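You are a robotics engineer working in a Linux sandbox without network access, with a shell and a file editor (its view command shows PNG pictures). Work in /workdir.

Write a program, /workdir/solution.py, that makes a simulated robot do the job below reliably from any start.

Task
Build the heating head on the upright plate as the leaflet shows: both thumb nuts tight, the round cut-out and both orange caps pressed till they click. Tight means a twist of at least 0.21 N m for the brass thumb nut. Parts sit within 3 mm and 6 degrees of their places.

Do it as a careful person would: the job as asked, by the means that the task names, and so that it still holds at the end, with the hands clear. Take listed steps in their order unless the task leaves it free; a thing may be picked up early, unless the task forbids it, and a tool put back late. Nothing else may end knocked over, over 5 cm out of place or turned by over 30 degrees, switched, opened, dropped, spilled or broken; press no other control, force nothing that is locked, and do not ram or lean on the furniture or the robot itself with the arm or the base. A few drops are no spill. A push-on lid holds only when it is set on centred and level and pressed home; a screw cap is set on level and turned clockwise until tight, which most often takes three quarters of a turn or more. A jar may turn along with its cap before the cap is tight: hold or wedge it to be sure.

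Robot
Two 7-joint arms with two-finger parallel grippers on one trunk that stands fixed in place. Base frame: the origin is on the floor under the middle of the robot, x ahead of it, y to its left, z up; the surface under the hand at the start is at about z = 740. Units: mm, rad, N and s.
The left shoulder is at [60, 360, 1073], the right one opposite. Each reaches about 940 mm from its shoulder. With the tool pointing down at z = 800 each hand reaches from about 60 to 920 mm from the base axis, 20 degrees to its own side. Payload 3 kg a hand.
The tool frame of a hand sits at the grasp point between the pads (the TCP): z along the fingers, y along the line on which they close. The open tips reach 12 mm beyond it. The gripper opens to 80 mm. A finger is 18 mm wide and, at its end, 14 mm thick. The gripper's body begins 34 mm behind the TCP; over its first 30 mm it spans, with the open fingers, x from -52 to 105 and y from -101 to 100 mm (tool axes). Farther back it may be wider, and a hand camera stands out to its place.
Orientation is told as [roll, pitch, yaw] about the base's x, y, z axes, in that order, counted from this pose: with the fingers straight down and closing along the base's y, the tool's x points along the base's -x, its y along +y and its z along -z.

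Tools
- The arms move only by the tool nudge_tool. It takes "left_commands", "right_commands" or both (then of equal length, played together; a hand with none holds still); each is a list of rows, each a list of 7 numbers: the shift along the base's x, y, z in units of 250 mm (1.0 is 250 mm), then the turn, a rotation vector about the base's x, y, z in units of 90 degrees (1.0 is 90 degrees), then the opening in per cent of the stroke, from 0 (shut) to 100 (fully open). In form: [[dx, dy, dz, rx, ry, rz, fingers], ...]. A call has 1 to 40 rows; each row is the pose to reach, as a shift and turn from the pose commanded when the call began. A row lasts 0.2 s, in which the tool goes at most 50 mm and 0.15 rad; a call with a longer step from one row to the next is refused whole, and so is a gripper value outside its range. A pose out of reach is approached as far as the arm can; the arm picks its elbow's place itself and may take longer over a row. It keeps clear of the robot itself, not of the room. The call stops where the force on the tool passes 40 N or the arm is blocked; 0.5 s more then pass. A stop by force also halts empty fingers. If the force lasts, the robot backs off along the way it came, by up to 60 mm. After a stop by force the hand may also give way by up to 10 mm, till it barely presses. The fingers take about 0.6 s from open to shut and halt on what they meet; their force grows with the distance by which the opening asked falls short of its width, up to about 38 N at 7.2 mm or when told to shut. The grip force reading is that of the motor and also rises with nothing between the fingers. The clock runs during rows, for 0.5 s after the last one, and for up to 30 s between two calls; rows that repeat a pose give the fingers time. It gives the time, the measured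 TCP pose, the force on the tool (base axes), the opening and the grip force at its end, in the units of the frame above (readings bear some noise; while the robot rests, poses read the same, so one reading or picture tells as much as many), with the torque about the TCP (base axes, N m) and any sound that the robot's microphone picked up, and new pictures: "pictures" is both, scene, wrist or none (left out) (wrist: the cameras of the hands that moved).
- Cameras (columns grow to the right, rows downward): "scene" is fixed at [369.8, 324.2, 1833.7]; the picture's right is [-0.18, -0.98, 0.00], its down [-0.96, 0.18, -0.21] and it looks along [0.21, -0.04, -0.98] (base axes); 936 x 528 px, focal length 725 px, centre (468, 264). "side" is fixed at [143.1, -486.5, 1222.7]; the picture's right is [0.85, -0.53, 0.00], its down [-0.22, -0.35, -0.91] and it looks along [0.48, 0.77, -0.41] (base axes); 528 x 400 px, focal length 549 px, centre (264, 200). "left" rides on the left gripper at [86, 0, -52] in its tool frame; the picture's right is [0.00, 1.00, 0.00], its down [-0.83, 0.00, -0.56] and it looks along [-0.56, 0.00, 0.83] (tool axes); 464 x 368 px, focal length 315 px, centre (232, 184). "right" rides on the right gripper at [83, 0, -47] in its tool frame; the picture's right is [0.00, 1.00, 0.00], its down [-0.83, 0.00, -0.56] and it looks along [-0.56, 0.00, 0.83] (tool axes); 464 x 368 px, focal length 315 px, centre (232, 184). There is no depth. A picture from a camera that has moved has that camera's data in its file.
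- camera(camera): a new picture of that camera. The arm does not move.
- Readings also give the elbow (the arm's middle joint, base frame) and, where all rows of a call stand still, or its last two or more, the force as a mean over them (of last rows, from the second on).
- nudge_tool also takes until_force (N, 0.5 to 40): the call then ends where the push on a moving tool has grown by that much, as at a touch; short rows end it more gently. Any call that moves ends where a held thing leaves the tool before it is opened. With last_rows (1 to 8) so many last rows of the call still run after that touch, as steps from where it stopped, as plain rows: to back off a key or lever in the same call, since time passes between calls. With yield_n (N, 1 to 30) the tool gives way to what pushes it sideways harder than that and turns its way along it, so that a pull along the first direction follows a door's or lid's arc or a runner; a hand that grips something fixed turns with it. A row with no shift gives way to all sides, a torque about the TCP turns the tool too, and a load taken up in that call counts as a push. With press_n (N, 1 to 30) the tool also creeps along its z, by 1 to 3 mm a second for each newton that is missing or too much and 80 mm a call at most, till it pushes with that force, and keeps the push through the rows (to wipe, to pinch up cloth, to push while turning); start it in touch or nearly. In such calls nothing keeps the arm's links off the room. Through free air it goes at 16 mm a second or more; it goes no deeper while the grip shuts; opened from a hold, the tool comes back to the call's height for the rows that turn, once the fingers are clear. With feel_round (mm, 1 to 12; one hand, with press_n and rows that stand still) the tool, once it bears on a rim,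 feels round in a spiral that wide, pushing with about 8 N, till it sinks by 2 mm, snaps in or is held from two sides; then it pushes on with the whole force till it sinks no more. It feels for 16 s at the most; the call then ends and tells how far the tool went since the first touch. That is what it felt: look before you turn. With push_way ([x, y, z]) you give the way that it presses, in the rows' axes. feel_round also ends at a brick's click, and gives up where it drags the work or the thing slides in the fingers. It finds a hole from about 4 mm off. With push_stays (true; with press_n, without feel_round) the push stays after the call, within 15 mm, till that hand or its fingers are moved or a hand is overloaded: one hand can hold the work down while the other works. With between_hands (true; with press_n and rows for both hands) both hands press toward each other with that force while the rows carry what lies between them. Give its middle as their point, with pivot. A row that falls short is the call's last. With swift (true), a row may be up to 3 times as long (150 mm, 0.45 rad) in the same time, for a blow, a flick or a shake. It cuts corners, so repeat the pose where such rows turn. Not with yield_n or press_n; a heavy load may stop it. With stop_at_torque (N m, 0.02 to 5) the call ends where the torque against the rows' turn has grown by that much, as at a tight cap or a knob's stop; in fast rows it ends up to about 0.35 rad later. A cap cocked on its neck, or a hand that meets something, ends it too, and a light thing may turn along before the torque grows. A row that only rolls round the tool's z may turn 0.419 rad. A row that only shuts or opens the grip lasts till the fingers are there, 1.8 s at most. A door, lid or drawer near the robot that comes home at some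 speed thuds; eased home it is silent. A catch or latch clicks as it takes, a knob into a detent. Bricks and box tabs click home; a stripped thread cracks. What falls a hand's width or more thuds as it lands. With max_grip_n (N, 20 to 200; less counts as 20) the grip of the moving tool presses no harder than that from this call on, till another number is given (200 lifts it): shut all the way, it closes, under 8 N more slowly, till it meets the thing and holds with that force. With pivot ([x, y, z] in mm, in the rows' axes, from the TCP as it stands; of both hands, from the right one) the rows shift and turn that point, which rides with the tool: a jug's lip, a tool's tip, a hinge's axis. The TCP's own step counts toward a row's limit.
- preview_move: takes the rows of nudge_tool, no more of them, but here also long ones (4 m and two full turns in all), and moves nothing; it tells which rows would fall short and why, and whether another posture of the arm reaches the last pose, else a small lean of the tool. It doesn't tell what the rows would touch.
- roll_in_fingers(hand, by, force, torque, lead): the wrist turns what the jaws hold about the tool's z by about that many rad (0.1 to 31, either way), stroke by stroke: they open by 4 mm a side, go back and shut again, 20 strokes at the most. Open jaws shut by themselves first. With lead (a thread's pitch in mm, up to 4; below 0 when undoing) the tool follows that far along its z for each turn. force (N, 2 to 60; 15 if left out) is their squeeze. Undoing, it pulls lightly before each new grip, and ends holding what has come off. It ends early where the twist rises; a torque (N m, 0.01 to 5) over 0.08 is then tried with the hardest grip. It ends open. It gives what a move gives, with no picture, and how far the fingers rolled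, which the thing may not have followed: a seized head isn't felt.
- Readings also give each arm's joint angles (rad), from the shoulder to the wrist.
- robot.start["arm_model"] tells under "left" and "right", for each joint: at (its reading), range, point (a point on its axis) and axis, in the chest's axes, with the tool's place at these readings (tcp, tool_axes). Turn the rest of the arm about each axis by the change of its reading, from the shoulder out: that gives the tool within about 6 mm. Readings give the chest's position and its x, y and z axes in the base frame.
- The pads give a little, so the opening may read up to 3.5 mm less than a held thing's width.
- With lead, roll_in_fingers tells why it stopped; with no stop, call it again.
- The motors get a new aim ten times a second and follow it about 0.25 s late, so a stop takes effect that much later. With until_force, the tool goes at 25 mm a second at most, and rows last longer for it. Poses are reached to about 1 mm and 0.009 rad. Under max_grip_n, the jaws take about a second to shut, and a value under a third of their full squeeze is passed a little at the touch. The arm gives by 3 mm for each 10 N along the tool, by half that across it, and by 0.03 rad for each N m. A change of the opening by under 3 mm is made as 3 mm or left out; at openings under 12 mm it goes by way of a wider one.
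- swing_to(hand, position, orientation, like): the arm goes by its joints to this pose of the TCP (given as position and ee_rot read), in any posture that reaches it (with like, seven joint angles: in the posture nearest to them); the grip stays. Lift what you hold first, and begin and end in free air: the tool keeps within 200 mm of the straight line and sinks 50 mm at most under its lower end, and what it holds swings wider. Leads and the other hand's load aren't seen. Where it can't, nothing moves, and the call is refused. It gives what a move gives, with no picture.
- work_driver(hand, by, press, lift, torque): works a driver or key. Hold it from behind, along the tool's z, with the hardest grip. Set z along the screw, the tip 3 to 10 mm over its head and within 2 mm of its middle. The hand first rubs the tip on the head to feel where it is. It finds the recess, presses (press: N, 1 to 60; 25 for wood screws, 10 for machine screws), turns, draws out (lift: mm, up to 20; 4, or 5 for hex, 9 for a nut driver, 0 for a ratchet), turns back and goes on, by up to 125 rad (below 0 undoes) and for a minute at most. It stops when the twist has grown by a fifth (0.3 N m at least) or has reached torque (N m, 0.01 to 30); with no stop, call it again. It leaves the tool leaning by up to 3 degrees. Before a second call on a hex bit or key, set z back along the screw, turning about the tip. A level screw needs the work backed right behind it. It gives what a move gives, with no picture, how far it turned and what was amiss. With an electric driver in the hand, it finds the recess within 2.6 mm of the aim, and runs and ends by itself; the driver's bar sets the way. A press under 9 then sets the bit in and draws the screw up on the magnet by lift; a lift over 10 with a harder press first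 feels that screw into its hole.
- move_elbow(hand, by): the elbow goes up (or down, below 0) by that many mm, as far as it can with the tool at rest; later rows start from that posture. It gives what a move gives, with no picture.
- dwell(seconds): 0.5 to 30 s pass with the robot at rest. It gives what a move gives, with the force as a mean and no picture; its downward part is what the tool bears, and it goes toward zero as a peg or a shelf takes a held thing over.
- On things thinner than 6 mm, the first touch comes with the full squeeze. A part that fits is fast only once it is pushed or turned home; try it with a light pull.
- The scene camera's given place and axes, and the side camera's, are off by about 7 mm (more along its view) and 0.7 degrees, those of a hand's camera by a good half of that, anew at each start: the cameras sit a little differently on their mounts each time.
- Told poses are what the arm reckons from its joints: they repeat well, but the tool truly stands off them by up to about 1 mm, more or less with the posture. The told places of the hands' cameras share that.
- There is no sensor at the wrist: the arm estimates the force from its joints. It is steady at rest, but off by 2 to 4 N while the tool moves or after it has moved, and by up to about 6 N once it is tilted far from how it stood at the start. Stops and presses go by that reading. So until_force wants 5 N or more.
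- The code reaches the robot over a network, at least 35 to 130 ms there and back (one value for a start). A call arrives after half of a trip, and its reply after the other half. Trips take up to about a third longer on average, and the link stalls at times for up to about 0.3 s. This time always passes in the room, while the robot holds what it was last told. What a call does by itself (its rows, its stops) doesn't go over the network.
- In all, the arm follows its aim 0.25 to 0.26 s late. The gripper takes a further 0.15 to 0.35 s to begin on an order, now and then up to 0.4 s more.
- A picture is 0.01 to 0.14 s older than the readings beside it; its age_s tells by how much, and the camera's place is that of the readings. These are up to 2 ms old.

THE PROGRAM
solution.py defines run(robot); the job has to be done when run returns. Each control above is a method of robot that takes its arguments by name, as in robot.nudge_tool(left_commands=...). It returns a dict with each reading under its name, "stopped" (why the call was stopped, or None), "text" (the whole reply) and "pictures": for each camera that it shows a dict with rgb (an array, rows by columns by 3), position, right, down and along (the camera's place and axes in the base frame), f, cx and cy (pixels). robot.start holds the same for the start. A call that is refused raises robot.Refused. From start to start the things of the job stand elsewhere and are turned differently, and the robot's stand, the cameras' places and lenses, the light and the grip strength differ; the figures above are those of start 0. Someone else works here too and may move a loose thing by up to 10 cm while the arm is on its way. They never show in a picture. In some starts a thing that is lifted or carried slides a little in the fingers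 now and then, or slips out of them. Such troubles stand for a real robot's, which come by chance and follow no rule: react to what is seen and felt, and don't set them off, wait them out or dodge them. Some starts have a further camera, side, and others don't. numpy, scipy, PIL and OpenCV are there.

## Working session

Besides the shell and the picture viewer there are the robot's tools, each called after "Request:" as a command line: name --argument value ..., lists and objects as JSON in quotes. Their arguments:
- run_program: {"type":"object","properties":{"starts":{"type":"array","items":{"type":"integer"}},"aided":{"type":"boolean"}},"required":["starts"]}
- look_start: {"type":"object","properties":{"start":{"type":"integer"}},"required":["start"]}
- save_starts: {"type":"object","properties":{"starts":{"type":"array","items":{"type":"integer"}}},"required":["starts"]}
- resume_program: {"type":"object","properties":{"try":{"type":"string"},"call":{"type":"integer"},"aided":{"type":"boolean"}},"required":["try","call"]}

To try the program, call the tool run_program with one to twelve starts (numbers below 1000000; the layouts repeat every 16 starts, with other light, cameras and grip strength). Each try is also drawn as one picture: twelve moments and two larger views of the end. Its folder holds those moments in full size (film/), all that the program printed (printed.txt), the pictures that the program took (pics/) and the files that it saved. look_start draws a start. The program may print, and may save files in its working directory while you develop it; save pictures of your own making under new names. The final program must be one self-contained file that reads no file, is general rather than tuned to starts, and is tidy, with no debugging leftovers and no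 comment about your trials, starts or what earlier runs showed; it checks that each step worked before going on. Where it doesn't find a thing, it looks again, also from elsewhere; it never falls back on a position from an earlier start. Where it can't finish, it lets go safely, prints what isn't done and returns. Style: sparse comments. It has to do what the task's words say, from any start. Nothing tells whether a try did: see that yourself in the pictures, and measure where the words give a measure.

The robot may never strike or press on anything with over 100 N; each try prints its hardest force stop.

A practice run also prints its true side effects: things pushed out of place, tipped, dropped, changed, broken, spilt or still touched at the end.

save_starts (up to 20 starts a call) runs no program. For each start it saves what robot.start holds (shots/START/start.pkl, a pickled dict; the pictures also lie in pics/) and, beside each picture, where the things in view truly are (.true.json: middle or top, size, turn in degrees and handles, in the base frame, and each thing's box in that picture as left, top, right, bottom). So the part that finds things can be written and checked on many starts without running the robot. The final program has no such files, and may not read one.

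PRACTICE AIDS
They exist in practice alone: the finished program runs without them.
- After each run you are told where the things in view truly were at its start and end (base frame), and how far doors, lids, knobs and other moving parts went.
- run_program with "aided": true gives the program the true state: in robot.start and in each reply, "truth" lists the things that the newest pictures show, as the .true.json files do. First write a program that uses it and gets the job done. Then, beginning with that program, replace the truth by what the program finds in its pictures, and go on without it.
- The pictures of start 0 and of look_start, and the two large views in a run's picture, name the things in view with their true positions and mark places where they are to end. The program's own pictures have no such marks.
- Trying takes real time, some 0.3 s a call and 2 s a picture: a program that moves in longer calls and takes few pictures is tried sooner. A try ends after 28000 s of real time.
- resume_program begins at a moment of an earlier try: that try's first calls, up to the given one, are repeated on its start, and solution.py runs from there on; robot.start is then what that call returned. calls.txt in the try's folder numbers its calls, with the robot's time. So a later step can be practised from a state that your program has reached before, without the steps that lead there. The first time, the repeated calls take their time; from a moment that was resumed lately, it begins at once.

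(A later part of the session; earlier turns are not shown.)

```bash
cd /workdir; grep -v -e dwell -e "camera" runs/030_start105/calls.log | sed -e 's/ t=[0-9]* l / /' -e 's/chest.*truth/ /' | awk '/# yaw/{p=1} p' | cut -c1-230 | grep -v -e "g=0.0  ->" -e "g=37.0  ->" -e "^# t:" | sed -e 's/^# .*chest axes[^|]*|/#/' | head -90
```

```text
# yaw [102, 0, 0] plate -0.18
# start [('brass thumb nut', [605.0, 406.0, 908.0], None)]
# 22 rad [('brass thumb nut', [605.0, 406.0, 905.0], None)]
# still [0.0, -0.01, -0.01, -0.01, -0.01, -0.01, -0.01, -0.02]
537 roll_in_fingers by=1.2 lead=1.0 torque=0.3 force=40 -> (604.3 405.5 917.9) rot(0.000 0.000 0.578) F(0.7 -1.1 0.8) w=41.3 tz=-0.03 fingers rolled: 1.204 | strokes: 2
#  | right_wrist_force: [-0.4, -0.1, -0.5] | right_mean force: [-0.51, 0.35, -0.39] | right_wrist_torque: [0.15, 0.0, -0.01] | right_width: 80.0 | right_grasp_force: 0.0 | right_joint angles: [0.063, -1.035, -0.442, 2.695, -0.38, 
# after roll [('brass thumb nut', [605.0, 406.0, 904.0], None)]
541 roll_in_fingers by=1.2 lead=1.0 torque=0.3 force=40 -> (604.9 405.1 919.1) rot(-0.002 0.000 0.579) F(-0.6 -0.1 0.7) w=41.6 tz=0.04 fingers rolled: 1.204 | strokes: 2
#  | right_wrist_force: [-0.4, 0.5, -1.5] | right_mean force: [-0.27, 0.36, -1.35] | right_wrist_torque: [0.05, -0.1, -0.03] | right_width: 80.0 | right_grasp_force: 0.1 | right_joint angles: [0.063, -1.035, -0.442, 2.695, -0.38, 
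# after roll [('brass thumb nut', [605.0, 406.0, 904.0], None)]
545 roll_in_fingers by=1.2 lead=1.0 torque=0.3 force=40 -> (604.6 405.0 919.0) rot(0.000 0.000 0.583) F(0.6 -0.6 0.4) w=41.9 tz=-0.01 fingers rolled: 1.204 | strokes: 2
#  | right_wrist_force: [-0.7, -0.5, -0.9] | right_mean force: [-0.32, -0.33, -0.9] | right_wrist_torque: [0.18, -0.12, 0.0] | right_width: 80.0 | right_grasp_force: 0.1 | right_joint angles: [0.063, -1.035, -0.442, 2.695, -0.38, 
# after roll [('brass thumb nut', [605.0, 406.0, 904.0], None)]
549 roll_in_fingers by=1.2 lead=1.0 torque=0.3 force=40 -> (605.0 405.0 918.1) rot(-0.002 -0.002 0.578) F(-0.2 -0.2 1.8) w=41.6 tz=-0.02 fingers rolled: 1.204 | strokes: 2
#  | right_wrist_force: [-0.5, 0.4, -0.8] | right_mean force: [-0.43, 0.33, -0.79] | right_wrist_torque: [0.14, -0.09, 0.02] | right_width: 80.0 | right_grasp_force: 0.1 | right_joint angles: [0.063, -1.035, -0.442, 2.695, -0.38, 
# after roll [('brass thumb nut', [605.0, 406.0, 904.0], None)]
553 roll_in_fingers by=1.2 lead=1.0 torque=0.3 force=40 -> (604.7 405.0 918.6) rot(0.000 0.005 0.578) F(-0.3 0.4 0.4) w=41.6 tz=-0.05 fingers rolled: 1.204 | strokes: 2
# .0] | right_wrist_force: [1.0, 0.0, -0.3] | right_mean force: [0.95, 0.0, -0.24] | right_wrist_torque: [0.23, 0.06, -0.04] | right_width: 80.0 | right_grasp_force: 0.1 | right_joint angles: [0.063, -1.035, -0.442, 2.695, -0.38, 
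# after roll [('brass thumb nut', [605.0, 406.0, 904.0], None)]
557 roll_in_fingers by=1.2 lead=1.0 torque=0.3 force=40 -> (604.6 405.1 918.9) rot(-0.002 -0.002 0.581) F(0.5 -0.4 0.7) w=41.9 tz=-0.01 fingers rolled: 1.204 | strokes: 2
# .0] | right_wrist_force: [0.3, 0.8, 1.3] | right_mean force: [0.35, 0.71, 1.25] | right_wrist_torque: [0.13, -0.02, -0.04] | right_width: 80.0 | right_grasp_force: 0.0 | right_joint angles: [0.063, -1.035, -0.442, 2.695, -0.38, 
# after roll [('brass thumb nut', [605.0, 406.0, 903.0], None)]
561 roll_in_fingers by=1.2 lead=1.0 torque=0.3 force=40 -> (604.8 404.8 918.3) rot(0.005 0.003 0.580) F(0.5 0.5 0.9) w=41.9 tz=-0.06 fingers rolled: 1.204 | strokes: 2
# .0] | right_wrist_force: [0.7, 0.7, 0.5] | right_mean force: [0.68, 0.74, 0.48] | right_wrist_torque: [0.11, -0.01, -0.12] | right_width: 80.0 | right_grasp_force: 0.0 | right_joint angles: [0.063, -1.035, -0.442, 2.695, -0.38, 
# after roll [('brass thumb nut', [605.0, 406.0, 903.0], None)]
565 roll_in_fingers by=1.2 lead=1.0 torque=0.3 force=40 -> (604.5 405.0 918.9) rot(-0.005 -0.002 1.031) F(-1.3 -0.2 -0.3) w=41.9 tz=-0.16 fingers rolled: 1.204 | strokes: 2
# .0] | right_wrist_force: [1.6, 1.7, -1.1] | right_mean force: [1.67, 1.56, -1.08] | right_wrist_torque: [0.04, 0.17, -0.07] | right_width: 80.0 | right_grasp_force: 0.1 | right_joint angles: [0.061, -1.035, -0.44, 2.695, -0.38, 
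# after roll [('brass thumb nut', [605.0, 406.0, 903.0], None)]
569 roll_in_fingers by=1.2 lead=1.0 torque=0.3 force=40 -> (604.7 405.0 918.4) rot(0.001 -0.002 1.646) F(0.1 0.1 1.1) w=41.6 tz=-0.10 fingers rolled: 0.017 | strokes: 2 | stopped: the twist at the wrist rose to the torque asked fo
# .13, 1.78, 0.62] | right_wrist_torque: [-0.01, 0.22, 0.01] | right_width: 80.0 | right_grasp_force: 0.0 | right_joint angles: [0.061, -1.035, -0.44, 2.695, -0.38, 1.445, -0.126] | right_elbow: [-170.9, -410.0, 1298.1] | chest po
# after roll [('brass thumb nut', [605.0, 406.0, 903.0], None)]
573 roll_in_fingers by=1.2 lead=1.0 torque=0.3 force=40 -> (604.7 405.0 918.8) rot(0.002 0.000 1.649) F(-0.4 -0.1 1.2) w=41.6 tz=-0.01 fingers rolled: 0.035 | strokes: 2 | stopped: the twist at the wrist rose to the torque asked f
# .06, 1.06, -0.49] | right_wrist_torque: [0.05, 0.11, 0.01] | right_width: 80.0 | right_grasp_force: 0.0 | right_joint angles: [0.061, -1.035, -0.44, 2.695, -0.38, 1.445, -0.126] | right_elbow: [-170.9, -410.0, 1298.1] | chest po
# after roll [('brass thumb nut', [605.0, 406.0, 903.0], None)]
# still [-0.01, -0.02, -0.03, -0.02, -0.01, -0.01]
# step 0 0.07 [0.09, 0.06, 0.06, 0.07] 26.2
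# step 1 0.08 [0.1, 0.07, 0.07, 0.07] 26.6
# step 2 0.04 [0.07, 0.04, 0.03, 0.03] 26.9
# step 3 0.1 [0.11, 0.1, 0.08, 0.09] 26.9
# step 4 0.17 [0.18, 0.17, 0.16, 0.16] 26.9
# step 5 0.05 [0.04, 0.05, 0.05, 0.05] 26.6
# step 6 0.0 [0.02, 0.01, 0.0, -0.02] 26.2
# step 7 0.06 [0.12, 0.05, 0.06, 0.03] 26.2
# step 8 0.11 [0.13, 0.1, 0.1, 0.1] 26.6
# step 9 0.12 [0.14, 0.13, 0.12, 0.11] 26.9
# step 10 0.08 [0.1, 0.09, 0.08, 0.07] 26.9
# step 11 0.02 [0.03, 0.02, 0.02, 0.03] 26.9
# step 12 0.02 [0.03, 0.02, 0.02, 0.03] 26.6
# step 13 0.06 [0.08, 0.05, 0.05, 0.05] 26.2
# step 14 0.15 [0.18, 0.17, 0.1, 0.14] 26.6
# step 15 0.16 [0.15, 0.14, 0.18, 0.15] 26.6
# after steps [('brass thumb nut', [605.0, 406.0, 903.0], None)]
# open [0.06, 0.06, 0.06, 0.06, 0.06, 0.06, 0.06, 0.06]
# after stroke [('brass thumb nut', [605.0, 406.0, 903.0], None)]
# after stroke [('brass thumb nut', [605.0, 406.0, 903.0], None)]
685 roll_in_fingers by=1.2 lead=1.0 torque=0.25 force=60 -> (604.8 404.8 918.7) rot(-0.003 0.000 1.617) F(0.1 -0.4 1.3) w=41.6 tz=0.01 fingers rolled: 0.035 | strokes: 2 | stopped: the twist at the wrist rose to the torque asked f
# 22, 1.11, -0.93] | right_wrist_torque: [-0.05, -0.05, 0.0] | right_width: 80.0 | right_grasp_force: 0.0 | right_joint angles: [0.061, -1.035, -0.44, 2.695, -0.38, 1.445, -0.126] | right_elbow: [-171.0, -408.9, 1298.0] | chest po
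# after roll [('brass thumb nut', [605.0, 406.0, 903.0], None)]
689 roll_in_fingers by=1.2 lead=1.0 torque=0.5 force=60 -> (605.0 405.1 918.5) rot(-0.003 0.004 0.583) F(-0.9 -0.6 0.8) w=41.6 tz=0.08 fingers rolled: 1.204 | strokes: 2
# ] | right_wrist_force: [-0.7, 0.8, -1.3] | right_mean force: [-0.67, 0.92, -1.27] | right_wrist_torque: [0.03, -0.08, 0.04] | right_width: 80.0 | right_grasp_force: 0.1 | right_joint angles: [0.061, -1.035, -0.44, 2.695, -0.38, 
# after roll [('brass thumb nut', [605.0, 406.0, 903.0], None)]
693 2r d=(0.0 0.0 0.0) g=33.0  -> (604.6 405.4 918.7) rot(0.000 -0.005 1.773) F(-0.4 -0.8 2.1) w=32.6 tz=0.01 
694 5r d=(0.0 0.0 45.0) g=33.0  -> (604.6 405.0 963.6) rot(0.000 -0.005 1.773) F(0.0 -0.5 0.2) w=32.6 tz=-0.07 
# head [695] plate [605.33, 347.98, 853.59] [0.28, -0.42, -0.27]
# verified nut:1.06[605.  403.8 903.4] [-0.3  0.1  0. ]r[ 1.3 -0.2  0.2]
```

```bash
cd /workdir
grep -E "^(53[0-9]|54[01]) " runs/030_start105/calls.log | cut -c1-60; grep "^569" runs/030_start105/calls.log | cut -c150-400; W=190 dev/lg 029_start100 684 860 | grep "^#" | grep -v "# head" | cut -c1-190 | head -60
```

```text
530 t=960 l dwell seconds=0.5 -> (604.8 405.1 918.8) rot(-0.
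531 t=961 l dwell seconds=0.5 -> (604.8 405.1 918.8) rot(-0.
532 t=962 l dwell seconds=0.5 -> (604.8 405.1 918.8) rot(-0.
533 t=963 l dwell seconds=0.5 -> (604.8 405.1 918.8) rot(-0.
534 t=964 l dwell seconds=0.5 -> (604.8 405.1 918.8) rot(-0.
535 t=965 l dwell seconds=0.5 -> (604.8 405.1 918.8) rot(-0.
536 t=966 l dwell seconds=0.5 -> (604.8 405.1 918.8) rot(-0.
537 t=973 l roll_in_fingers by=1.2 lead=1.0 torque=0.3 force
538 camera left
539 t=976 l 8r d=(0.3 -0.3 0.8) g=37.0  -> (604.8 405.2 919.
540 t=977 l 2r d=(0.0 0.0 0.0) g=0.0  -> (604.7 405.2 919.2)
541 t=984 l roll_in_fingers by=1.2 lead=1.0 torque=0.3 force
s rolled: 0.017 | strokes: 2 | stopped: the twist at the wrist rose to the torque asked for
# verified bush:1.14[605.9 280.9 896.1] [-0.1 -0.3  0.6]r[ 1.2 -0.   0.7]
# === STEP 17 cap call 684 cpu 169 mem 271
# review [687, 691] - cap:1.01[470.  377.7 746.1]t90 + cap:1.09[469.7 378.  746.3]t90 err[ 0.7 -0.   0.3]
# seize cap:1.09[469.8 377.9 746.1]t89 [-24, -30, 0] open 23 cost 10.3 firm True corr [0.11, -0.08, -0.19]
# held 699 cap:0.82[ 1.9 -0.   9.7]t60 moved [0. 0. 0.]r[-0. -0.  0.]  err[-0.5 -0.1 -0.3]
# SET DOWN cap:0.82[ 1.9 -0.   9.7]t60 True
# review [707, 710] - cap:1.00[424.6 190.3 753.5]t10 + cap:1.07[430.  176.6 746.1]t91 err[0.  0.6 0.1]
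# seize cap:1.07[429.9 176.5 745.3]t87 [-65, -30, 0] open 23 cost 8.4 firm True corr [-0.09, -0.09, -0.81]
# held 721 cap:0.93[2.2 0.  9.1]t53 moved [ 0.1  0.  -1.3]r[-0.   4.4  0. ]  err[-0.4  0.9 -0.8]
# SET DOWN cap:0.93[2.2 0.  9.1]t53 True
# review [729, 735] - cap:1.00[425.3 180.  753.5] + cap:1.12[441.7 160.8 746.5]t91 err[ 0.7 -0.2 -0.5]
# seize cap:1.12[441.9 160.8 746.1]t89 [-57, -30, 0] open 23 cost 8.3 firm True corr [0.25, -0.01, -0.4]
# held 746 cap:0.79[1.9 0.  9.9]t59 moved [0. 0. 0.]r[-0.  0. -0.]  err[ 1.  -0.9 -0.3]
# SET DOWN cap:0.79[1.9 0.  9.9]t59 True
# review [754, 760] - cap:1.00[434.3 160.2 753.3]t9 + cap:1.05[435.2 138.  746.4]t92 err[ 0.2 -1.   0.4]
# seize cap:1.05[435.3 138.1 746.3]t93 [-10, 10, 0] open 23 cost 11.3 firm True corr [0.03, 0.08, -0.15]
# held 768 cap:0.67[-2.1 -0.1  8.1]t81 moved [-0.3 -0.1  0.3]r[ 0.  -2.4 -0.1]  err[-0.  -0.  -0.2]
# SET DOWN cap:0.67[-2.1 -0.1  8.1]t81 True
# review [777, 783] - cap:1.00[435.  139.5 746.2]t91 + cap:1.09[435.1 138.7 746.3]t91 err[ 0.1 -0.3  0.3]
# seize cap:1.09[434.8 138.6 746. ]t90 [-104, -30, 0] open 23 cost 8.5 firm True corr [-0.31, -0.05, -0.33]
# held 791 cap:0.78[ 2. -0. 10.]t60 moved [0. 0. 0.]r[ 0. -0. -0.]  err[-0.4 -0.8 -0.6]
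# SET DOWN cap:0.78[ 2. -0. 10.]t60 True
# review [799, 802] - cap:1.00[434.9 139.6 753.3]t10 + cap:1.08[433.3 127.8 746.5]t89 err[ 0.3 -0.2 -0.5]
# seize cap:1.08[433.  127.9 746.3]t88 [105, -30, 0] open 23 cost 8.9 firm True corr [-0.29, 0.03, -0.21]
# held 810 cap:0.82[ 2.3  0.  10.3]t58 moved [0. 0. 0.]r[ 0. -0.  0.]  err[ 0.2 -0.4 -0.3]
# SET DOWN cap:0.82[ 2.3  0.  10.3]t58 True
# review [819, 823] - cap:1.00[434.8 125.5 753. ]t8 + cap:1.07[430.5 141.  746.4]t91 err[ 0.5  0.  -0.6]
# seize cap:1.07[430.5 140.9 746.1]t89 [-73, -30, 0] open 23 cost 8.5 firm True corr [-0.02, -0.09, -0.3]
# held 834 cap:0.83[ 2.3 -0.  10.8]t59 moved [0. 0. 0.]r[-0. -0.  0.]  err[ 0.7  0.  -1.2]
# SET DOWN cap:0.83[ 2.3 -0.  10.8]t59 True
# review [842, 848] - cap:1.00[429.6 145.2 752.9]t9 + cap:1.12[427.7 156.3 746.3]t91 err[-0.3 -0.7 -0.7]
# seize cap:1.12[427.8 156.2 746.1]t89 [-74, -30, 0] open 23 cost 8.3 firm True corr [0.06, -0.15, -0.22]
# Traceback (most recent call last):
```

```bash
cd /workdir; awk '{ if ($1 ~ /^[0-9]+$/) n=$1; if (n>=720 && n<=728 || n>=790 && n<=798) print }' runs/029_start100/calls.log | cut -c1-200; for n in 102 105 106; do echo == $n; W=150 dev/lg 029_start$n 0 2000 | awk '/STEP 14/{p=1} /STEP 15/{p=0} /STEP 17/{p=1} p' | grep -e STEP -e seize -e "SET DOWN" -e SETB -e insert | cut -c1-130; done; sed -n '/^def.*cap/,/^$/p;/"cap"/p;/"cutout"/p' src/a_shapes.py
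```

```text
720 t=1202 l 5r d=(0.0 0.0 30.0) g=0.0  -> (428.5 180.3 785.2) rot(0.000 -0.523 -1.138) F(-2.6 0.1 -0.8) w=11.9 tz=0.14 
721 camera left
# held 721 cap:0.93[2.2 0.  9.1]t53 moved [ 0.1  0.  -1.3]r[-0.   4.4  0. ]  err[-0.4  0.9 -0.8]
# SET DOWN cap:0.93[2.2 0.  9.1]t53 True
722 t=1209 l 26r d=(0.6 -7.1 43.4) g=0.0  -> (429.6 172.8 828.8) rot(0.003 0.871 -1.044) F(0.6 -1.8 -1.0) w=11.9 tz=0.29 
723 t=1211 l 4r d=(-0.1 -0.0 -55.1) g=0.0  -> (429.4 172.6 773.4) rot(0.001 0.869 -1.044) F(1.2 -0.1 0.9) w=11.9 tz=0.47 
724 t=1213 l 8r d=(-0.0 0.0 -15.7) g=0.0 until_force=6 -> (429.5 172.7 757.7) rot(0.001 0.871 -1.044) F(0.7 -0.9 1.1) w=11.9 tz=0.39 
725 t=1214 l 2r d=(0.0 0.0 0.0) g=21.9  -> (429.6 172.7 757.7) rot(0.002 0.870 -1.044) F(0.7 -1.0 1.3) w=22.1 tz=0.38 
726 t=1216 l 5r d=(0.0 0.0 45.0) g=21.9  -> (429.5 172.9 802.9) rot(0.002 0.870 -1.044) F(2.1 -0.8 -1.9) w=22.1 tz=0.35 
727 t=1218 l 6r d=(19.8 -32.6 7.3) g=21.9  -> (449.1 140.2 810.4) rot(0.002 0.351 -1.044) F(-0.3 0.4 0.3) w=22.1 tz=0.31 
728 t=1220 l 2r d=(0.0 -0.0 -2.7) g=21.9  -> (449.0 140.1 807.4) rot(0.002 0.351 -1.044) F(0.3 0.3 0.5) w=22.1 tz=0.36 
790 t=1338 l 5r d=(0.0 0.0 30.0) g=0.0  -> (435.4 142.4 786.0) rot(0.002 -0.522 -1.813) F(-1.0 0.8 -0.4) w=11.9 tz=0.07 
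791 camera left
# held 791 cap:0.78[ 2. -0. 10.]t60 moved [0. 0. 0.]r[ 0. -0. -0.]  err[-0.4 -0.8 -0.6]
# SET DOWN cap:0.78[ 2. -0. 10.]t60 True
792 t=1344 l 21r d=(-2.9 -10.7 30.5) g=0.0  -> (433.5 130.8 816.4) rot(-0.004 0.871 -1.834) F(-1.1 -0.1 -0.6) w=11.9 tz=0.13 
793 t=1346 l 3r d=(-0.2 0.1 -42.7) g=0.0  -> (432.6 131.8 774.0) rot(-0.005 0.869 -1.836) F(1.3 -0.5 -0.2) w=11.9 tz=0.37 
794 t=1348 l 8r d=(0.0 -0.1 -15.8) g=0.0 until_force=6 -> (432.6 131.0 758.2) rot(0.002 0.876 -1.829) F(0.8 -0.4 0.0) w=11.9 tz=0.32 
795 t=1349 l 2r d=(0.0 0.0 0.0) g=21.9  -> (432.6 131.0 758.2) rot(0.004 0.876 -1.829) F(1.0 0.2 0.2) w=21.8 tz=0.28 
796 t=1351 l 5r d=(0.0 0.0 45.0) g=21.9  -> (432.4 131.4 803.5) rot(0.004 0.876 -1.829) F(1.0 -1.1 -3.1) w=21.8 tz=0.36 
797 t=1353 l 6r d=(-5.1 -37.6 7.3) g=21.9  -> (427.2 93.9 810.8) rot(0.003 0.351 -1.744) F(0.3 0.0 0.0) w=21.8 tz=0.11 
798 t=1354 l 2r d=(0.1 -0.0 -3.1) g=21.9  -> (427.4 93.8 807.5) rot(0.003 0.351 -1.744) F(0.4 0.6 1.0) w=21.8 tz=0.11 
== 102
# === STEP 14 cutout call 683 cpu 166 mem 269
# seize cutout:0.72[706.3 802.9 748.2]t89 [-39, -30, 0] open 26 cost 7.1 firm True corr [0.06, 0.0, -0.07]
# SET DOWN cutout:0.48[-0.1  0.  12.1]t57 True
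# seize cutout:0.58[408.6 774.7 749.3] [99, 0, 0] open 26 cost 0.0 firm True corr [0.12, 0.27, -0.58]
# insert cutout (0, 0, 36) [59, -2, 0]
# SETBACK insert the cutout has shifted in the fingers
# SET DOWN cutout:0.28[0.  0.1 7.2] False
# seize cutout:0.57[455.7 229.7 749.3] [-73, 10, 0] open 26 cost 0.3 firm True corr [0.0, -0.02, -0.52]
# insert cutout (0, 0, 36) [-68, 9, 0]
# === STEP 17 cap call 821 cpu 199 mem 269
# seize cap:1.11[744.7 689.5 745.9]t89 [6, 0, 0] open 31 cost 12.1 firm False corr [0.07, 0.1, -0.3]
# SET DOWN cap:0.97[-0.7 -0.1  6.7]t89 False
# seize cap:1.02[404.8 691.3 745.8]t91 [1, 40, 0] open 23 cost 10.6 firm True corr [-0.01, -0.05, -0.18]
# SET DOWN cap:0.66[-4.8  0.1 11. ]t51 True
# seize cap:0.97[398.8 689.5 747.5] [-22, 0, 0] open 23 cost 0.0 firm True corr [0.09, 0.05, -0.29]
# insert cap (0, 19.0, 52) [-64, 2, 0]
# === STEP 18 cap call 892 cpu 215 mem 269
# seize cap:0.77[442.3 629.  746.3]t88 [-29, -30, 0] open 23 cost 8.2 firm True corr [0.07, -0.18, -0.23]
# SET DOWN cap:0.57[-4.8 -0.3 14.8]t58 True
# seize cap:0.78[405.4 613.6 746.3]t88 [-88, 40, 0] open 23 cost 9.2 firm True corr [0.04, 0.03, -0.09]
# SET DOWN cap:0.37[-4.3  0.1 11.2]t50 True
# seize cap:0.70[401.7 616.  747.4] [-40, -10, 0] open 23 cost 0.3 firm True corr [-0.04, -0.15, -0.4]
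# SET DOWN cap:0.72[-2.5 -0.1 11.6]t25 True
# seize cap:0.68[399.  616.4 747.1] [-41, 10, 0] open 23 cost 0.3 firm True corr [-0.01, -0.17, -0.63]
# insert cap (0, -19.0, 52) [-67, 10, 0]
== 105
# === STEP 14 cutout call 750 cpu 159 mem 270
# seize cutout:0.72[578.7 809.9 748.1]t91 [-21, -30, 0] open 26 cost 7.8 firm True corr [0.2, 0.09, -0.2]
# SET DOWN cutout:0.67[ 1.5  0.2 12.2]t59 True
# seize cutout:0.62[449.7 732.7 749.6] [117, 0, 0] open 26 cost 0.0 firm True corr [0.13, 0.04, -0.31]
# insert cutout (0, 0, 36) [61, -3, 0]
# SETBACK insert the cutout has shifted in the fingers
# SET DOWN cutout:0.32[0.1 0.3 7.1] False
# seize cutout:0.59[436.3 204.9 749.8] [148, -10, 0] open 26 cost 0.3 firm True corr [-0.1, 0.05, -0.09]
# insert cutout (0, 0, 36) [-115, -10, 0]
# SETBACK insert the cutout has shifted in the fingers
# SET DOWN cutout:0.16[0.5 0.3 8.8]t10 False
# seize cutout:0.65[434.7 205.4 749.7] [19, 10, 0] open 26 cost 0.3 firm True corr [-0.01, -0.02, -0.19]
# insert cutout (0, 0, 36) [68, 12, 0]
# === STEP 17 cap call 919 cpu 199 mem 270
# seize cap:1.05[378.8 509.9 746.2]t91 [-11, 40, 0] open 23 cost 9.8 firm True corr [-0.09, 0.07, -0.11]
# SET DOWN cap:0.74[-3.3 -0.  10.1]t51 True
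# seize cap:1.09[408.2 565.1 746.3]t89 [-76, -30, 0] open 23 cost 8.2 firm True corr [0.05, -0.09, -0.16]
# SET DOWN cap:0.80[ 2.1  0.  10. ]t59 True
# seize cap:1.05[396.9 542.1 747. ]t179 [-118, -30, 0] open 23 cost 17.0 firm True corr [-0.38, -0.57, -0.78]
# SET DOWN cap:1.00[4.  0.  9.4]t151 True
# seize cap:0.95[396.7 543.7 747.5] [99, 10, 0] open 23 cost 0.3 firm True corr [-0.15, -0.08, -0.42]
# insert cap (0, 19.0, 52) [67, 10, 0]
# === STEP 18 cap call 1010 cpu 226 mem 270
# seize cap:0.77[521.3 452.8 746.2]t90 [-169, 0, 0] open 23 cost 11.0 firm True corr [0.02, 0.06, -0.19]
# SET DOWN cap:0.55[0.1 0.1 8.6]t70 True
# seize cap:0.81[411.9 562.2 746.4]t90 [-9, 40, 0] open 23 cost 11.2 firm True corr [-0.05, 0.08, 0.02]
# SET DOWN cap:0.50[-12.7  -0.1  14.2]t49 True
# seize cap:0.68[390.8 567.5 747.6] [-20, 10, 0] open 23 cost 0.3 firm True corr [-0.05, -0.06, -0.27]
# insert cap (0, -19.0, 52) [-53, 13, 0]
== 106
# === STEP 14 cutout call 567 cpu 142 mem 270
# seize cutout:0.68[476.5 688.3 747.8]t94 [-95, 0, 0] open 26 cost 11.0 firm True corr [0.0, 0.29, 0.06]
# SET DOWN cutout:0.42[-1.3  0.1  7. ]t93 True
# seize cutout:0.68[444.9 733.5 748.3]t94 [-179, -30, 0] open 26 cost 9.8 firm True corr [-0.11, -0.07, -0.09]
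# SET DOWN cutout:0.63[ 0.6  0.3 11.8]t61 True
# seize cutout:0.57[438.9 736.6 750. ] [-104, 0, 0] open 26 cost 0.0 firm True corr [-0.19, 0.18, 0.07]
# insert cutout (0, 0, 36) [-119, -4, 0]
# SETBACK insert the cutout has shifted in the fingers
# SET DOWN cutout:0.20[-0.6 -0.1  7.6]t4 False
# seize cutout:0.62[454.8 159.7 749.4] [7, 0, 0] open 26 cost 0.2 firm True corr [-0.07, -0.1, -0.43]
# insert cutout (0, 0, 36) [58, -2, 0]
# === STEP 17 cap call 724 cpu 183 mem 270
# seize cap:1.05[476.7 532.2 746.2]t87 [-57, -30, 0] open 20 cost 9.2 firm True corr [0.14, -0.12, -0.23]
# SET DOWN cap:0.78[ 2.1  0.  10.3]t57 True
# seize cap:1.10[396.9 553.3 747.3]t91 [-123, 50, 0] open 20 cost 9.8 firm True corr [0.1, 0.14, 0.52]
# SET DOWN cap:0.84[-5.3 -0.   9.3]t41 True
# seize cap:0.95[403.9 567.3 747.6] [0, 10, 0] open 23 cost 0.3 firm True corr [0.04, 0.11, -0.27]
# insert cap (0, 19.0, 52) [-74, 14, 1]
# === STEP 18 cap call 792 cpu 199 mem 270
# seize cap:0.78[480.2 396.2 745.9]t87 [-31, 10, 0] open 23 cost 11.3 firm True corr [0.14, 0.23, -0.37]
# SET DOWN cap:0.33[-2.4  0.1  8.3]t77 True
# seize cap:0.75[404.3 565.2 746.1]t87 [-119, -30, 0] open 23 cost 8.6 firm True corr [0.06, -0.17, -0.23]
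# SET DOWN cap:0.54[-1.5  0.2 15.5]t56 True
# seize cap:0.76[398.3 555.4 746.8]t93 [-113, 50, 0] open 23 cost 10.6 firm True corr [0.31, 0.41, 0.3]
# SET DOWN cap:0.37[-5.8  0.1 10.8]t42 True
# seize cap:0.67[403.4 566.3 747.6] [104, 10, 0] open 23 cost 0.3 firm True corr [-0.07, -0.13, -0.35]
# insert cap (0, -19.0, 52) [52, 14, 0]
    "cutout": lathe("cutout", [(0, 0), (7.2, 0), (8, 0.8), (8, 6), (8, 16.1), (7.3, 16.8), (2.5, 16.8), (2.5, 19.8),
    "cap": lathe("cap", [(0, 0), (3.2, 0), (6.5, 0), (6.5, 14), (4.7, 16), (0, 16)], (0,)),
```

```bash
cd /workdir; W=150 dev/lg 029_start105 750 868 | grep -e "# held" -e "# head" -e "# verif" | cut -c1-140; cat dev/rv.py; cat src/c_sight.py
```

```text
# head [750] plate [604.88, 348.73, 853.52] [0.03, 0.43, -0.53]
# verified nut:1.14[604.5 292.7 902.7] [-0.2 -0.  -0.3]r[ 0.1 -2.   0.5]
# held 767 cutout:0.67[ 1.5  0.2 12.2]t59 moved [-2.   0.2  2.1]r[0.  2.3 0. ] 
# held 788 cutout:0.57[0.1 0.3 7.1] moved [-0.2  0.3  0.1]r[-0.1  3.9  0. ] 
# held 791 cutout:0.56[0.1 0.3 7.1] moved [0. 0. 0.]r[0. 0. 0.] 
# head [791] plate [605.13, 348.57, 853.53] [0.18, 0.28, -0.5] flange [ 0.1 -0.1 -0. ]r[ 0.2 -0.1 -0.2]
# held 794 cutout:0.32[0.1 0.3 7.1] moved [0. 0. 0.]r[0. 0. 0.] 
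# head [791, 794] plate [605.13, 348.52, 853.46] [0.07, 0.26, -0.67] flange [ 0.2 -0.1 -0.1]r[-0.  -0.2 -0.3]
# held 817 cutout:0.64[0.5 0.3 8.8]t10 moved [-1.   0.3  0.4]r[-0.1 -0.9  0.1] 
# held 820 cutout:0.49[0.5 0.3 8.8]t10 moved [0. 0. 0.]r[-0.  0. -0.] 
# head [820] plate [605.21, 348.58, 853.46] [0.1, -0.03, -0.65] flange [ 0.  -0.1  0. ]r[-0.1  0.5 -0.1]
# held 823 cutout:0.16[0.5 0.3 8.8]t10 moved [0. 0. 0.]r[-0.  0. -0.] 
# head [820, 823] plate [605.37, 348.62, 853.42] [0.05, -0.36, -0.63] flange [-0.  -0.3  0. ]r[-0.1  0.4 -0.2]
# held 845 cutout:0.26[-1.4  0.3  8.9]t12 moved [-0.5  0.3  0.6]r[-0.  -1.9  0. ] 
# held 851 cutout:0.27[-1.4  0.3  8.9]t12 moved [0. 0. 0.]r[-0. -0.  0.] 
# head [851] plate [605.34, 348.28, 853.5] [0.06, -0.02, -0.57] flange [ 0.1 -0.2  0. ]r[ 0.   0.1 -0.1]
# held 854 cutout:0.36[-1.4  0.3  8.9]t12 moved [0. 0. 0.]r[-0. -0.  0.] 
# head [851, 854] plate [605.65, 348.23, 853.41] [-0.03, -0.23, -0.7] flange [ 0.1 -0.3  0. ]r[ 0.1  0.1 -0.1]
# head [868] plate [605.23, 348.37, 853.54] [-0.02, -0.3, -0.61]
# verified cutout:1.00[605.2 348.8 898.5] [ 0.2  0.4 -0.9]r[-0.5 -0.2 -0. ]
"""rv.py RUN n1,n2,.. [name] : overlay of the logged state on views (rgb over seg); name -> crops round that thing"""
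from devrun import *
import pv
from lib import sheet
def state_for(L,n):
    S=[v for k,v in L if k=='state']; c=[s for s in S if n in s['views']]
    return c[-1] if c else ([s for s in S if s['n']>=n] or S[-1:])[0]
def view_of(L,n,st=None):
    p=[v for k,v in L if k=='pic' and v['n']==n][0]; st=st or state_for(L,n)
    if 'rgb' not in p: p['rgb']=cv2.imdecode(np.frombuffer(p['png'],np.uint8),1)[...,::-1].copy()
    T=pv.toolof(p['last']); m=Camera(p,T); m.pose=st['mount']; m.gains=st['gains']; v=View(p,T,p['last']['left_width'],m); v.rgb=p['rgb']; v.n=n; v.truth=p.get('truth')
    K=[]
    for nm,P,h,sc,_ in st['things']: t=Thing(nm,P,h); t.score=sc; K.append(t)
    return v,K
if __name__=='__main__':
    L=harness.load(sys.argv[1],False); cols=[]
    for n in eval(sys.argv[2]+','):
        v,K=view_of(L,n)
        if len(sys.argv)>3:
            c=[t for t in K if t.name==sys.argv[3]]; t=max(c,key=lambda t:(t.held,-norm(v.project(t.centre,t.held)[0]-v.centre))); print(n,d(t),np.round(agreement(t,windows_on([t],[v],K)),2).tolist())
            s=int(sys.argv[4]) if len(sys.argv)>4 else 2; cols.append(np.vstack([pv.crop(v,K,t,300,s,seg=g) for g in(0,1)]))
        else: cols.append(np.vstack([pv.overlay(v,K,1,seg=g) for g in(0,1)]))
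    cv2.imwrite('/workdir/v/a.png',np.hstack(cols)[...,::-1])


# ---------------------------------------------------------------- pictures

LAYERS = {"stem": (9, 12, 24), "e1": (9, 24, 24), "dn2": (1, 96, 32), "e2": (9, 32, 32), "dn3": (1, 128, 40),
          "e3": (9, 40, 40), "dn4": (1, 160, 40), "e4": (9, 40, 40), "f4": (9, 40, 40), "up3": (1, 40, 40),
          "d3": (9, 40, 40), "up2": (1, 40, 32), "d2": (9, 32, 32), "up1": (1, 32, 24), "d1": (9, 24, 32),
          "head": (1, 32, 25)}
LOOK_ALIKES = (("spacer", "washer", "cutout", "bush", "rod"), ("shield", "plate"), ("pad", "wood"),
               ("nut", "tag", "sensor"), ("tube", "flange"))
KIN = np.array([[a == b or any(a in group and b in group for group in LOOK_ALIKES) for b in CLASSES]
                for a in CLASSES])


@cache
def weights():
    """Per layer: the taps as signed bytes, then their scale and the biases as floats."""
    stream, layers = io.BytesIO(lzma.decompress(base64.b85decode("".join(WEIGHTS.split())))), {}
    for name, shape in LAYERS.items():
        taps = np.frombuffer(stream.read(np.prod(shape)), np.int8).reshape(shape)
        scale, bias = np.frombuffer(stream.read(4 * shape[2]), "<f2").astype(np.float32).reshape(2, -1)
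        layers[name] = taps * scale, bias
    return layers


def segment(rgb):
    """For each cell of 2 x 2 pixels, how likely each class and each kind of surface is."""
    def layer(name, x):
        taps, bias = weights()[name]
        if len(taps) == 1:
            return x @ taps[0] + bias
        height, width, padded = *x.shape[:2], np.pad(x, ((1, 1), (1, 1), (0, 0)))
        return sum((padded[i // 3:, i % 3:][:height, :width] @ tap for i, tap in enumerate(taps)), bias)

    def residual(name, x):
        return (layer(name, x) + x).clip(0)

    def down(name, x):
        return layer(name, np.dstack([x[::2, ::2], x[::2, 1::2], x[1::2, ::2], x[1::2, 1::2]])).clip(0)

    def up(name, x):
        return layer(name, x).repeat(2, 0).repeat(2, 1)

    height, width = rgb.shape[:2]
    rgb = np.pad(rgb, ((0, -height % 16), (0, -width % 16), (0, 0)), "edge")
    colours = np.log((rgb + 30.0) / (170, 160, 145)) @ np.transpose([(1, 1, 1), (6, -6, 0), (3, 3, -6)])
    first = residual("e1", down("stem", colours.astype(np.float32)))
    second = residual("e2", down("dn2", first))
    third = residual("e3", down("dn3", second))
    x = residual("f4", residual("e4", down("dn4", third)))
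    x = residual("d2", up("up2", residual("d3", up("up3", x) + third)) + second)
    scores = layer("head", layer("d1", up("up1", x) + first).clip(0))[:height // 2, :width // 2]
    return [(softmax(part, -1) * 255 + 0.5).astype(np.uint8) for part in np.split(scores, [len(CLASSES)], -1)]


def sample(image, points):
    """The image's values at these (column, row) points; zero outside of it."""
    return ndimage.map_coordinates(image, np.moveaxis(points[..., ::-1], -1, 0), np.float32, order=1)


class Camera(Thing):
    """The hand camera in the tool frame, with the gains that give the table its usual colour."""

    def __init__(self, picture, tool):
        axes = Rotation.from_matrix(np.transpose([picture[axis] for axis in ("right", "down", "along")]))
        super().__init__("camera", inverse(tool) @ pose(picture["position"], axes.as_matrix()), True,
                         prism(rectangle(1, 1), -1, 1, "background"))
        self.gains = np.ones(3)

    def balance(self, pictures):
        self.gains = (160, 148, 127) / np.median([p["rgb"][::4, ::4] for p in pictures], (0, 1, 2)).clip(20)


class View:
    """A labelled picture of the hand camera."""

    def __init__(self, picture, tool, width, mount):
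        self.classes, self.kinds = segment((picture["rgb"] * mount.gains).clip(0, 255))
        self.focal, self.centre = picture["f"] / 2, np.array([picture["cx"], picture["cy"]]) / 2 - 0.5
        self.size = np.array(self.kinds.shape[1::-1])
        self.tool, self.width, self.mount = tool, width, mount
        self.fingers = Thing("fingers", np.eye(4), True, fingers(width))

    def camera(self, held=False):
        return self.mount.pose if held else self.tool @ self.mount.pose

    def to_camera(self, thing):
        return inverse(self.camera(thing.held)) @ thing.pose

    def project(self, points, held=False):
        """The cells that show these points, and their depths."""
        local = apply(inverse(self.camera(held)), points)
        return local[..., :2] / local[..., 2:].clip(5) * self.focal + self.centre, local[..., 2]

    def bounds(self, things, margin=0.0):
        corners = [apply(thing.pose, thing.shape.corners) for thing in things]
        cells = np.vstack([self.project(c, thing.held)[0] for c, thing in zip(corners, things)])
        return np.floor(cells.min(0) - margin).clip(0, self.size), np.ceil(cells.max(0) + margin).clip(0, self.size)


class Window:
    """The part of a view round some things (or all of it), with the other things drawn into it once."""

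    def __init__(self, view, things, others, margin=10.0, detail=3):
        low, high = view.bounds(things, margin) if things else (np.zeros(2), view.size)
        self.view, self.low, self.cells = view, low, (high - low).astype(int)
        self.scale = int(np.clip(170 / np.sqrt(self.cells.prod() + 1), 1, detail))
        self.region = np.s_[int(low[1]):int(high[1]), int(low[0]):int(high[0])]
        self.maps, self.backdrop = {}, (-1, 0, 0.0)
        if self.cells.min() > 3:
            near = [other for other in [*others, view.fingers] if other not in things and self.overlaps(other)]
            _, labels, nearness = self.draw(near)
            self.backdrop = -1, labels, nearness

    def overlaps(self, thing):
        low, high = self.view.bounds([thing])
        return (np.minimum(high, self.low + self.cells) > np.maximum(low, self.low)).all()

    def place(self, points):
        """Which of these points fall inside, the rows and columns of their cells, and their depths."""
        cells, depths = self.view.project(points)
        inside = ((cells > self.low) & (cells < self.low + self.cells - 1)).all(-1) & (depths > 20)
        column, row = np.moveaxis(((cells - self.low) * inside[..., None] + 0.5).astype(int), -1, 0)
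        return inside, (row, column), depths

    def draw(self, things):
        """Per pixel: which of the things shows (-1 for none), the label and the inverse depth."""
        size = self.cells * self.scale
        if not things:
            return np.full(size[::-1], -1), np.zeros(size[::-1], int), np.zeros(size[::-1])
        mesh = join([thing.shape.at(self.view.to_camera(thing)) for thing in things])
        centre = (self.view.centre - self.low + 0.5) * self.scale - 0.5
        index, nearness = rasterize(mesh.triangles, self.view.focal * self.scale, centre, size)
        owners = np.repeat(np.arange(len(things)), [len(thing.shape.labels) for thing in things])
        front = nearness > self.backdrop[2]
        return [np.where(front, new, old) for new, old in zip((owners[index], mesh.labels[index], nearness),
                                                              self.backdrop)]

    def likelihood(self, members, kind=None):
        """How likely each cell shows one of these classes, and that kind of surface if one is given."""
        key = members.tobytes(), kind
        if key not in self.maps:
            self.maps[key] = self.view.classes[self.region][..., members].sum(-1, np.float32) / 255
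            if kind is not None:
                self.maps[key] *= self.view.kinds[self.region][..., kind] / np.float32(255)
        return self.maps[key]

    def resemblance(self, number):
        return 0.6 * self.likelihood(np.arange(len(CLASSES)) == number) + 0.4 * self.likelihood(KIN[number])

    def outline(self, things):
        """Points on the drawn edges: their things, cells, normals, depths and the labels on either side."""
        owners, labels, nearness = (a.ravel() for a in self.draw(things))
        width, height = self.cells * self.scale
        keys, inner = owners * 100 + labels, np.zeros((height, width), bool)
        inner[3:-4, 3:-4] = True
        pairs = [np.flatnonzero((keys != np.roll(keys, -step)) & inner.ravel()) + [[0], [step]] for step in (1, width)]
        a, b = np.hstack(pairs)
        apart = np.abs(nearness[a] - nearness[b]) > (1 + 3 / (self.view.focal * self.scale * nearness[a] + 1e-9)
                                                     ) * nearness[a] * nearness[b]
        side_a, side_b = labels[a] % 3 == SIDE, labels[b] % 3 == SIDE
        first = np.where(apart | (side_a == side_b), nearness[a] > nearness[b], side_a) & (nearness[a] > 0)
        a, b = np.where(first, a, b), np.where(first, b, a)
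        keep = np.flatnonzero((owners[a] >= 0) & (labels[a] != labels[b]) & (labels[a] > 2))
        keep = keep[::1 + len(keep) // (400 + 100 * len(things))]
        a, b = a[keep], b[keep]
        around = np.array([(i, j) for i in range(-2, 3) for j in range(-2, 3)])
        inside = keys[a[:, None] + around @ (1, width)] == keys[a, None]
        outside = keys[b[:, None] + around @ (1, width)] == keys[b, None]
        pixel_a, pixel_b = np.column_stack([a % width, a // width]), np.column_stack([b % width, b // width])
        normals = (outside * 1.0 - inside) @ (around / (1 + 0.3 * (around ** 2).sum(1))[:, None]) + pixel_b - pixel_a
        normals /= np.linalg.norm(normals, axis=1, keepdims=True) + 1e-9
        cells = ((pixel_a + pixel_b) / 2 + 0.5) / self.scale - 0.5
        return owners[a], cells, normals, 1 / nearness[a], labels[a], labels[b]

    def search(self, cells, normals, inner, outer, reach):
        """How far along each normal the picture has that edge, and how plain it is there."""
        steps = np.linspace(-2 * reach, 2 * reach, 2 * int(2.5 * reach + 1) + 1)
        points = (cells[:, None] + normals[:, None] * steps[:, None]).clip(0, self.cells - 1)
        drops = np.zeros((len(cells), len(steps) - 1))
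        for a, b in set(zip(inner, outer)):
            chosen, members = (inner == a) & (outer == b), KIN[a // 3]
            if a // 3 == b // 3:
                fall, rise = (np.diff(sample(self.likelihood(members, c % 3), points[chosen])) for c in (a, b))
                drops[chosen] = np.minimum(-fall, rise)
            else:
                members = np.arange(len(CLASSES)) == a // 3 if members[b // 3] else members
                drops[chosen] = -np.diff(sample(self.likelihood(members), points[chosen]))
        places = (steps[1:] + steps[:-1]) / 2
        drops = drops.clip(0) * np.exp(-0.5 * (places / reach) ** 2)
        strength = drops.sum(1)
        return drops @ places / (strength + 1e-6), strength.clip(0, 1)

    def overlap(self, thing):
        """In cells: what is seen of the thing as drawn, what is drawn or seen, and what could be seen."""
        owners, labels, _ = self.draw([thing])
        shrink = partial(cv2.resize, dsize=self.cells, interpolation=cv2.INTER_AREA)
        common = either = 0.0
        for number in set(thing.shape.labels // 3) - {0}:
            drawn = shrink(np.float32((owners == 0) & (labels // 3 == number)))
            taken = shrink(np.float32((owners < 0) & (KIN[number][labels // 3] | (labels % 3 == MARK))))
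            seen = self.resemblance(number)
            near = cv2.dilate(drawn, np.ones((9, 9), np.uint8)) * (1 - cv2.dilate(taken, np.ones((3, 3), np.uint8)))
            shared = np.minimum(drawn, seen)
            common, either = common + shared.sum(), either + (drawn + (seen - shared) * near).sum()
        kinds = np.dstack([shrink(np.float32((owners == 0) & (labels % 3 == kind))) for kind in range(3)])
        seen = self.view.kinds[self.region] / 255 * kinds.sum(2, keepdims=True)
        shared = np.minimum(kinds, seen).sum((0, 1))
        return common, either, kinds.sum(), shared, np.maximum(kinds, seen).sum((0, 1))


def windows_on(things, views, others, **options):
    windows = [Window(view, things, others, **options) for view in views]
    return [window for window in windows if window.cells.min() > 3]


def agreement(thing, windows):
    """From 0 to 1, how well the pictures bear out a thing's pose; and how many cells of it they show."""
    if not windows:
        return 0.0, 0.0
    common, either, area, shared, kinds = (np.array(a) for a in zip(*[w.overlap(thing) for w in windows]))
    weight = 1 / np.sqrt(either + 20)
    shared, kinds = weight @ shared, weight @ kinds
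    alike = (shared / (kinds + 1e-6)) @ np.sqrt(kinds) / (np.sqrt(kinds).sum() + 1e-6)
    return float(weight @ common / (weight @ either + 1e-6) * (0.5 + 0.5 * alike)), float(area.sum())


def fit(things, windows, spreads, reaches=(3, 2, 1.5, 1.2), mount_spread=None, play=0.4):
    """Moves the things, and the camera's mount if it has a spread, till their edges match the pictures.

    A spread tells how far a pose may be off, as shifts and turns along its frame's axes;
    `play` is how far the arm may be off its readings from one view to the next.
    """
    movers = [*things, windows[0].view.mount] if windows else []
    spreads = np.vstack([np.broadcast_to(spreads, (len(things), 6)), mount_spread or [1e-6] * 6])
    stiffness, moved = 1 / spreads.ravel() ** 2, np.zeros(spreads.size)
    for reach in reaches if windows else ():
        matrix, vector = np.diag(stiffness), -stiffness * moved
        for window in windows:
            slopes, gaps = edge_equations(things, window, reach)
            whole = slopes.T @ np.column_stack([slopes, gaps])
            by_play = whole[:-3, -4:-1] @ inverse(whole[-3:, -4:-1] + np.eye(3) / play ** 2)
            whole = whole[:-3] - by_play @ whole[-3:]
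            matrix, vector = matrix + whole[:, :-4], vector + whole[:, -1]
        step = np.linalg.solve(matrix, vector).reshape(-1, 6)
        step /= (np.linalg.norm(step[:, 3:], axis=1, keepdims=True) / 0.35).clip(1)
        moved += step.ravel()
        for mover, twist in zip(movers[:len(movers) - (mount_spread is None)], step):
            mover.move(twist)


def edge_equations(things, window, reach):
    """Weighted rows that tie the edges' gaps to moves of the things, of the mount and of the whole view."""
    view = window.view
    owners, cells, normals, depths, inner, outer = window.outline(things)
    gaps, weight = window.search(cells, normals, inner, outer, reach)
    rays = np.column_stack([(cells + window.low - view.centre) / view.focal, np.ones(len(cells))])
    pulls = np.column_stack([normals, -(normals * rays[:, :2]).sum(1)]) * (view.focal / depths)[:, None]
    points, slopes = rays * depths[:, None], np.zeros((len(cells), 6 * len(things) + 9))
    for number, thing in enumerate(things):
        own, camera = owners == number, view.camera(thing.held)
        pull = pulls[own] @ camera[:3, :3].T
        slopes[own, 6 * number:6 * number + 6] = np.hstack([pull, np.cross(apply(camera, points[own]) - thing.centre,
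                                                                           pull)])
        slopes[own, -3:] = 0 if thing.held else pull
        weight[own] *= min(1 / window.scale, 60 / (own.sum() + 1))
    slopes[:, -9:-3] = -np.hstack([pulls @ view.mount.pose[:3, :3].T, np.cross(points, pulls) @ view.mount.pose[:3, :3].T])
    scale = np.sqrt(weight / (1 + (2 * gaps / reach) ** 2)) / 0.5
    return slopes * scale[:, None], gaps * scale
```

```bash
cd /workdir/dev; python3 rv.py 029_start105 788,794,823,845,854 cutout 2
```

```text
788 cutout:0.57[0.09 0.28 7.11] [0.57, 838.0]
794 cutout:0.32[0.09 0.28 7.11] [0.32, 838.0]
823 cutout:0.16[0.49 0.26 8.83]t10 [0.16, 815.25]
845 cutout:0.26[-1.35  0.26  8.93]t12 [0.26, 784.0]
854 cutout:0.36[-1.35  0.26  8.93]t12 [0.36, 784.0]
```

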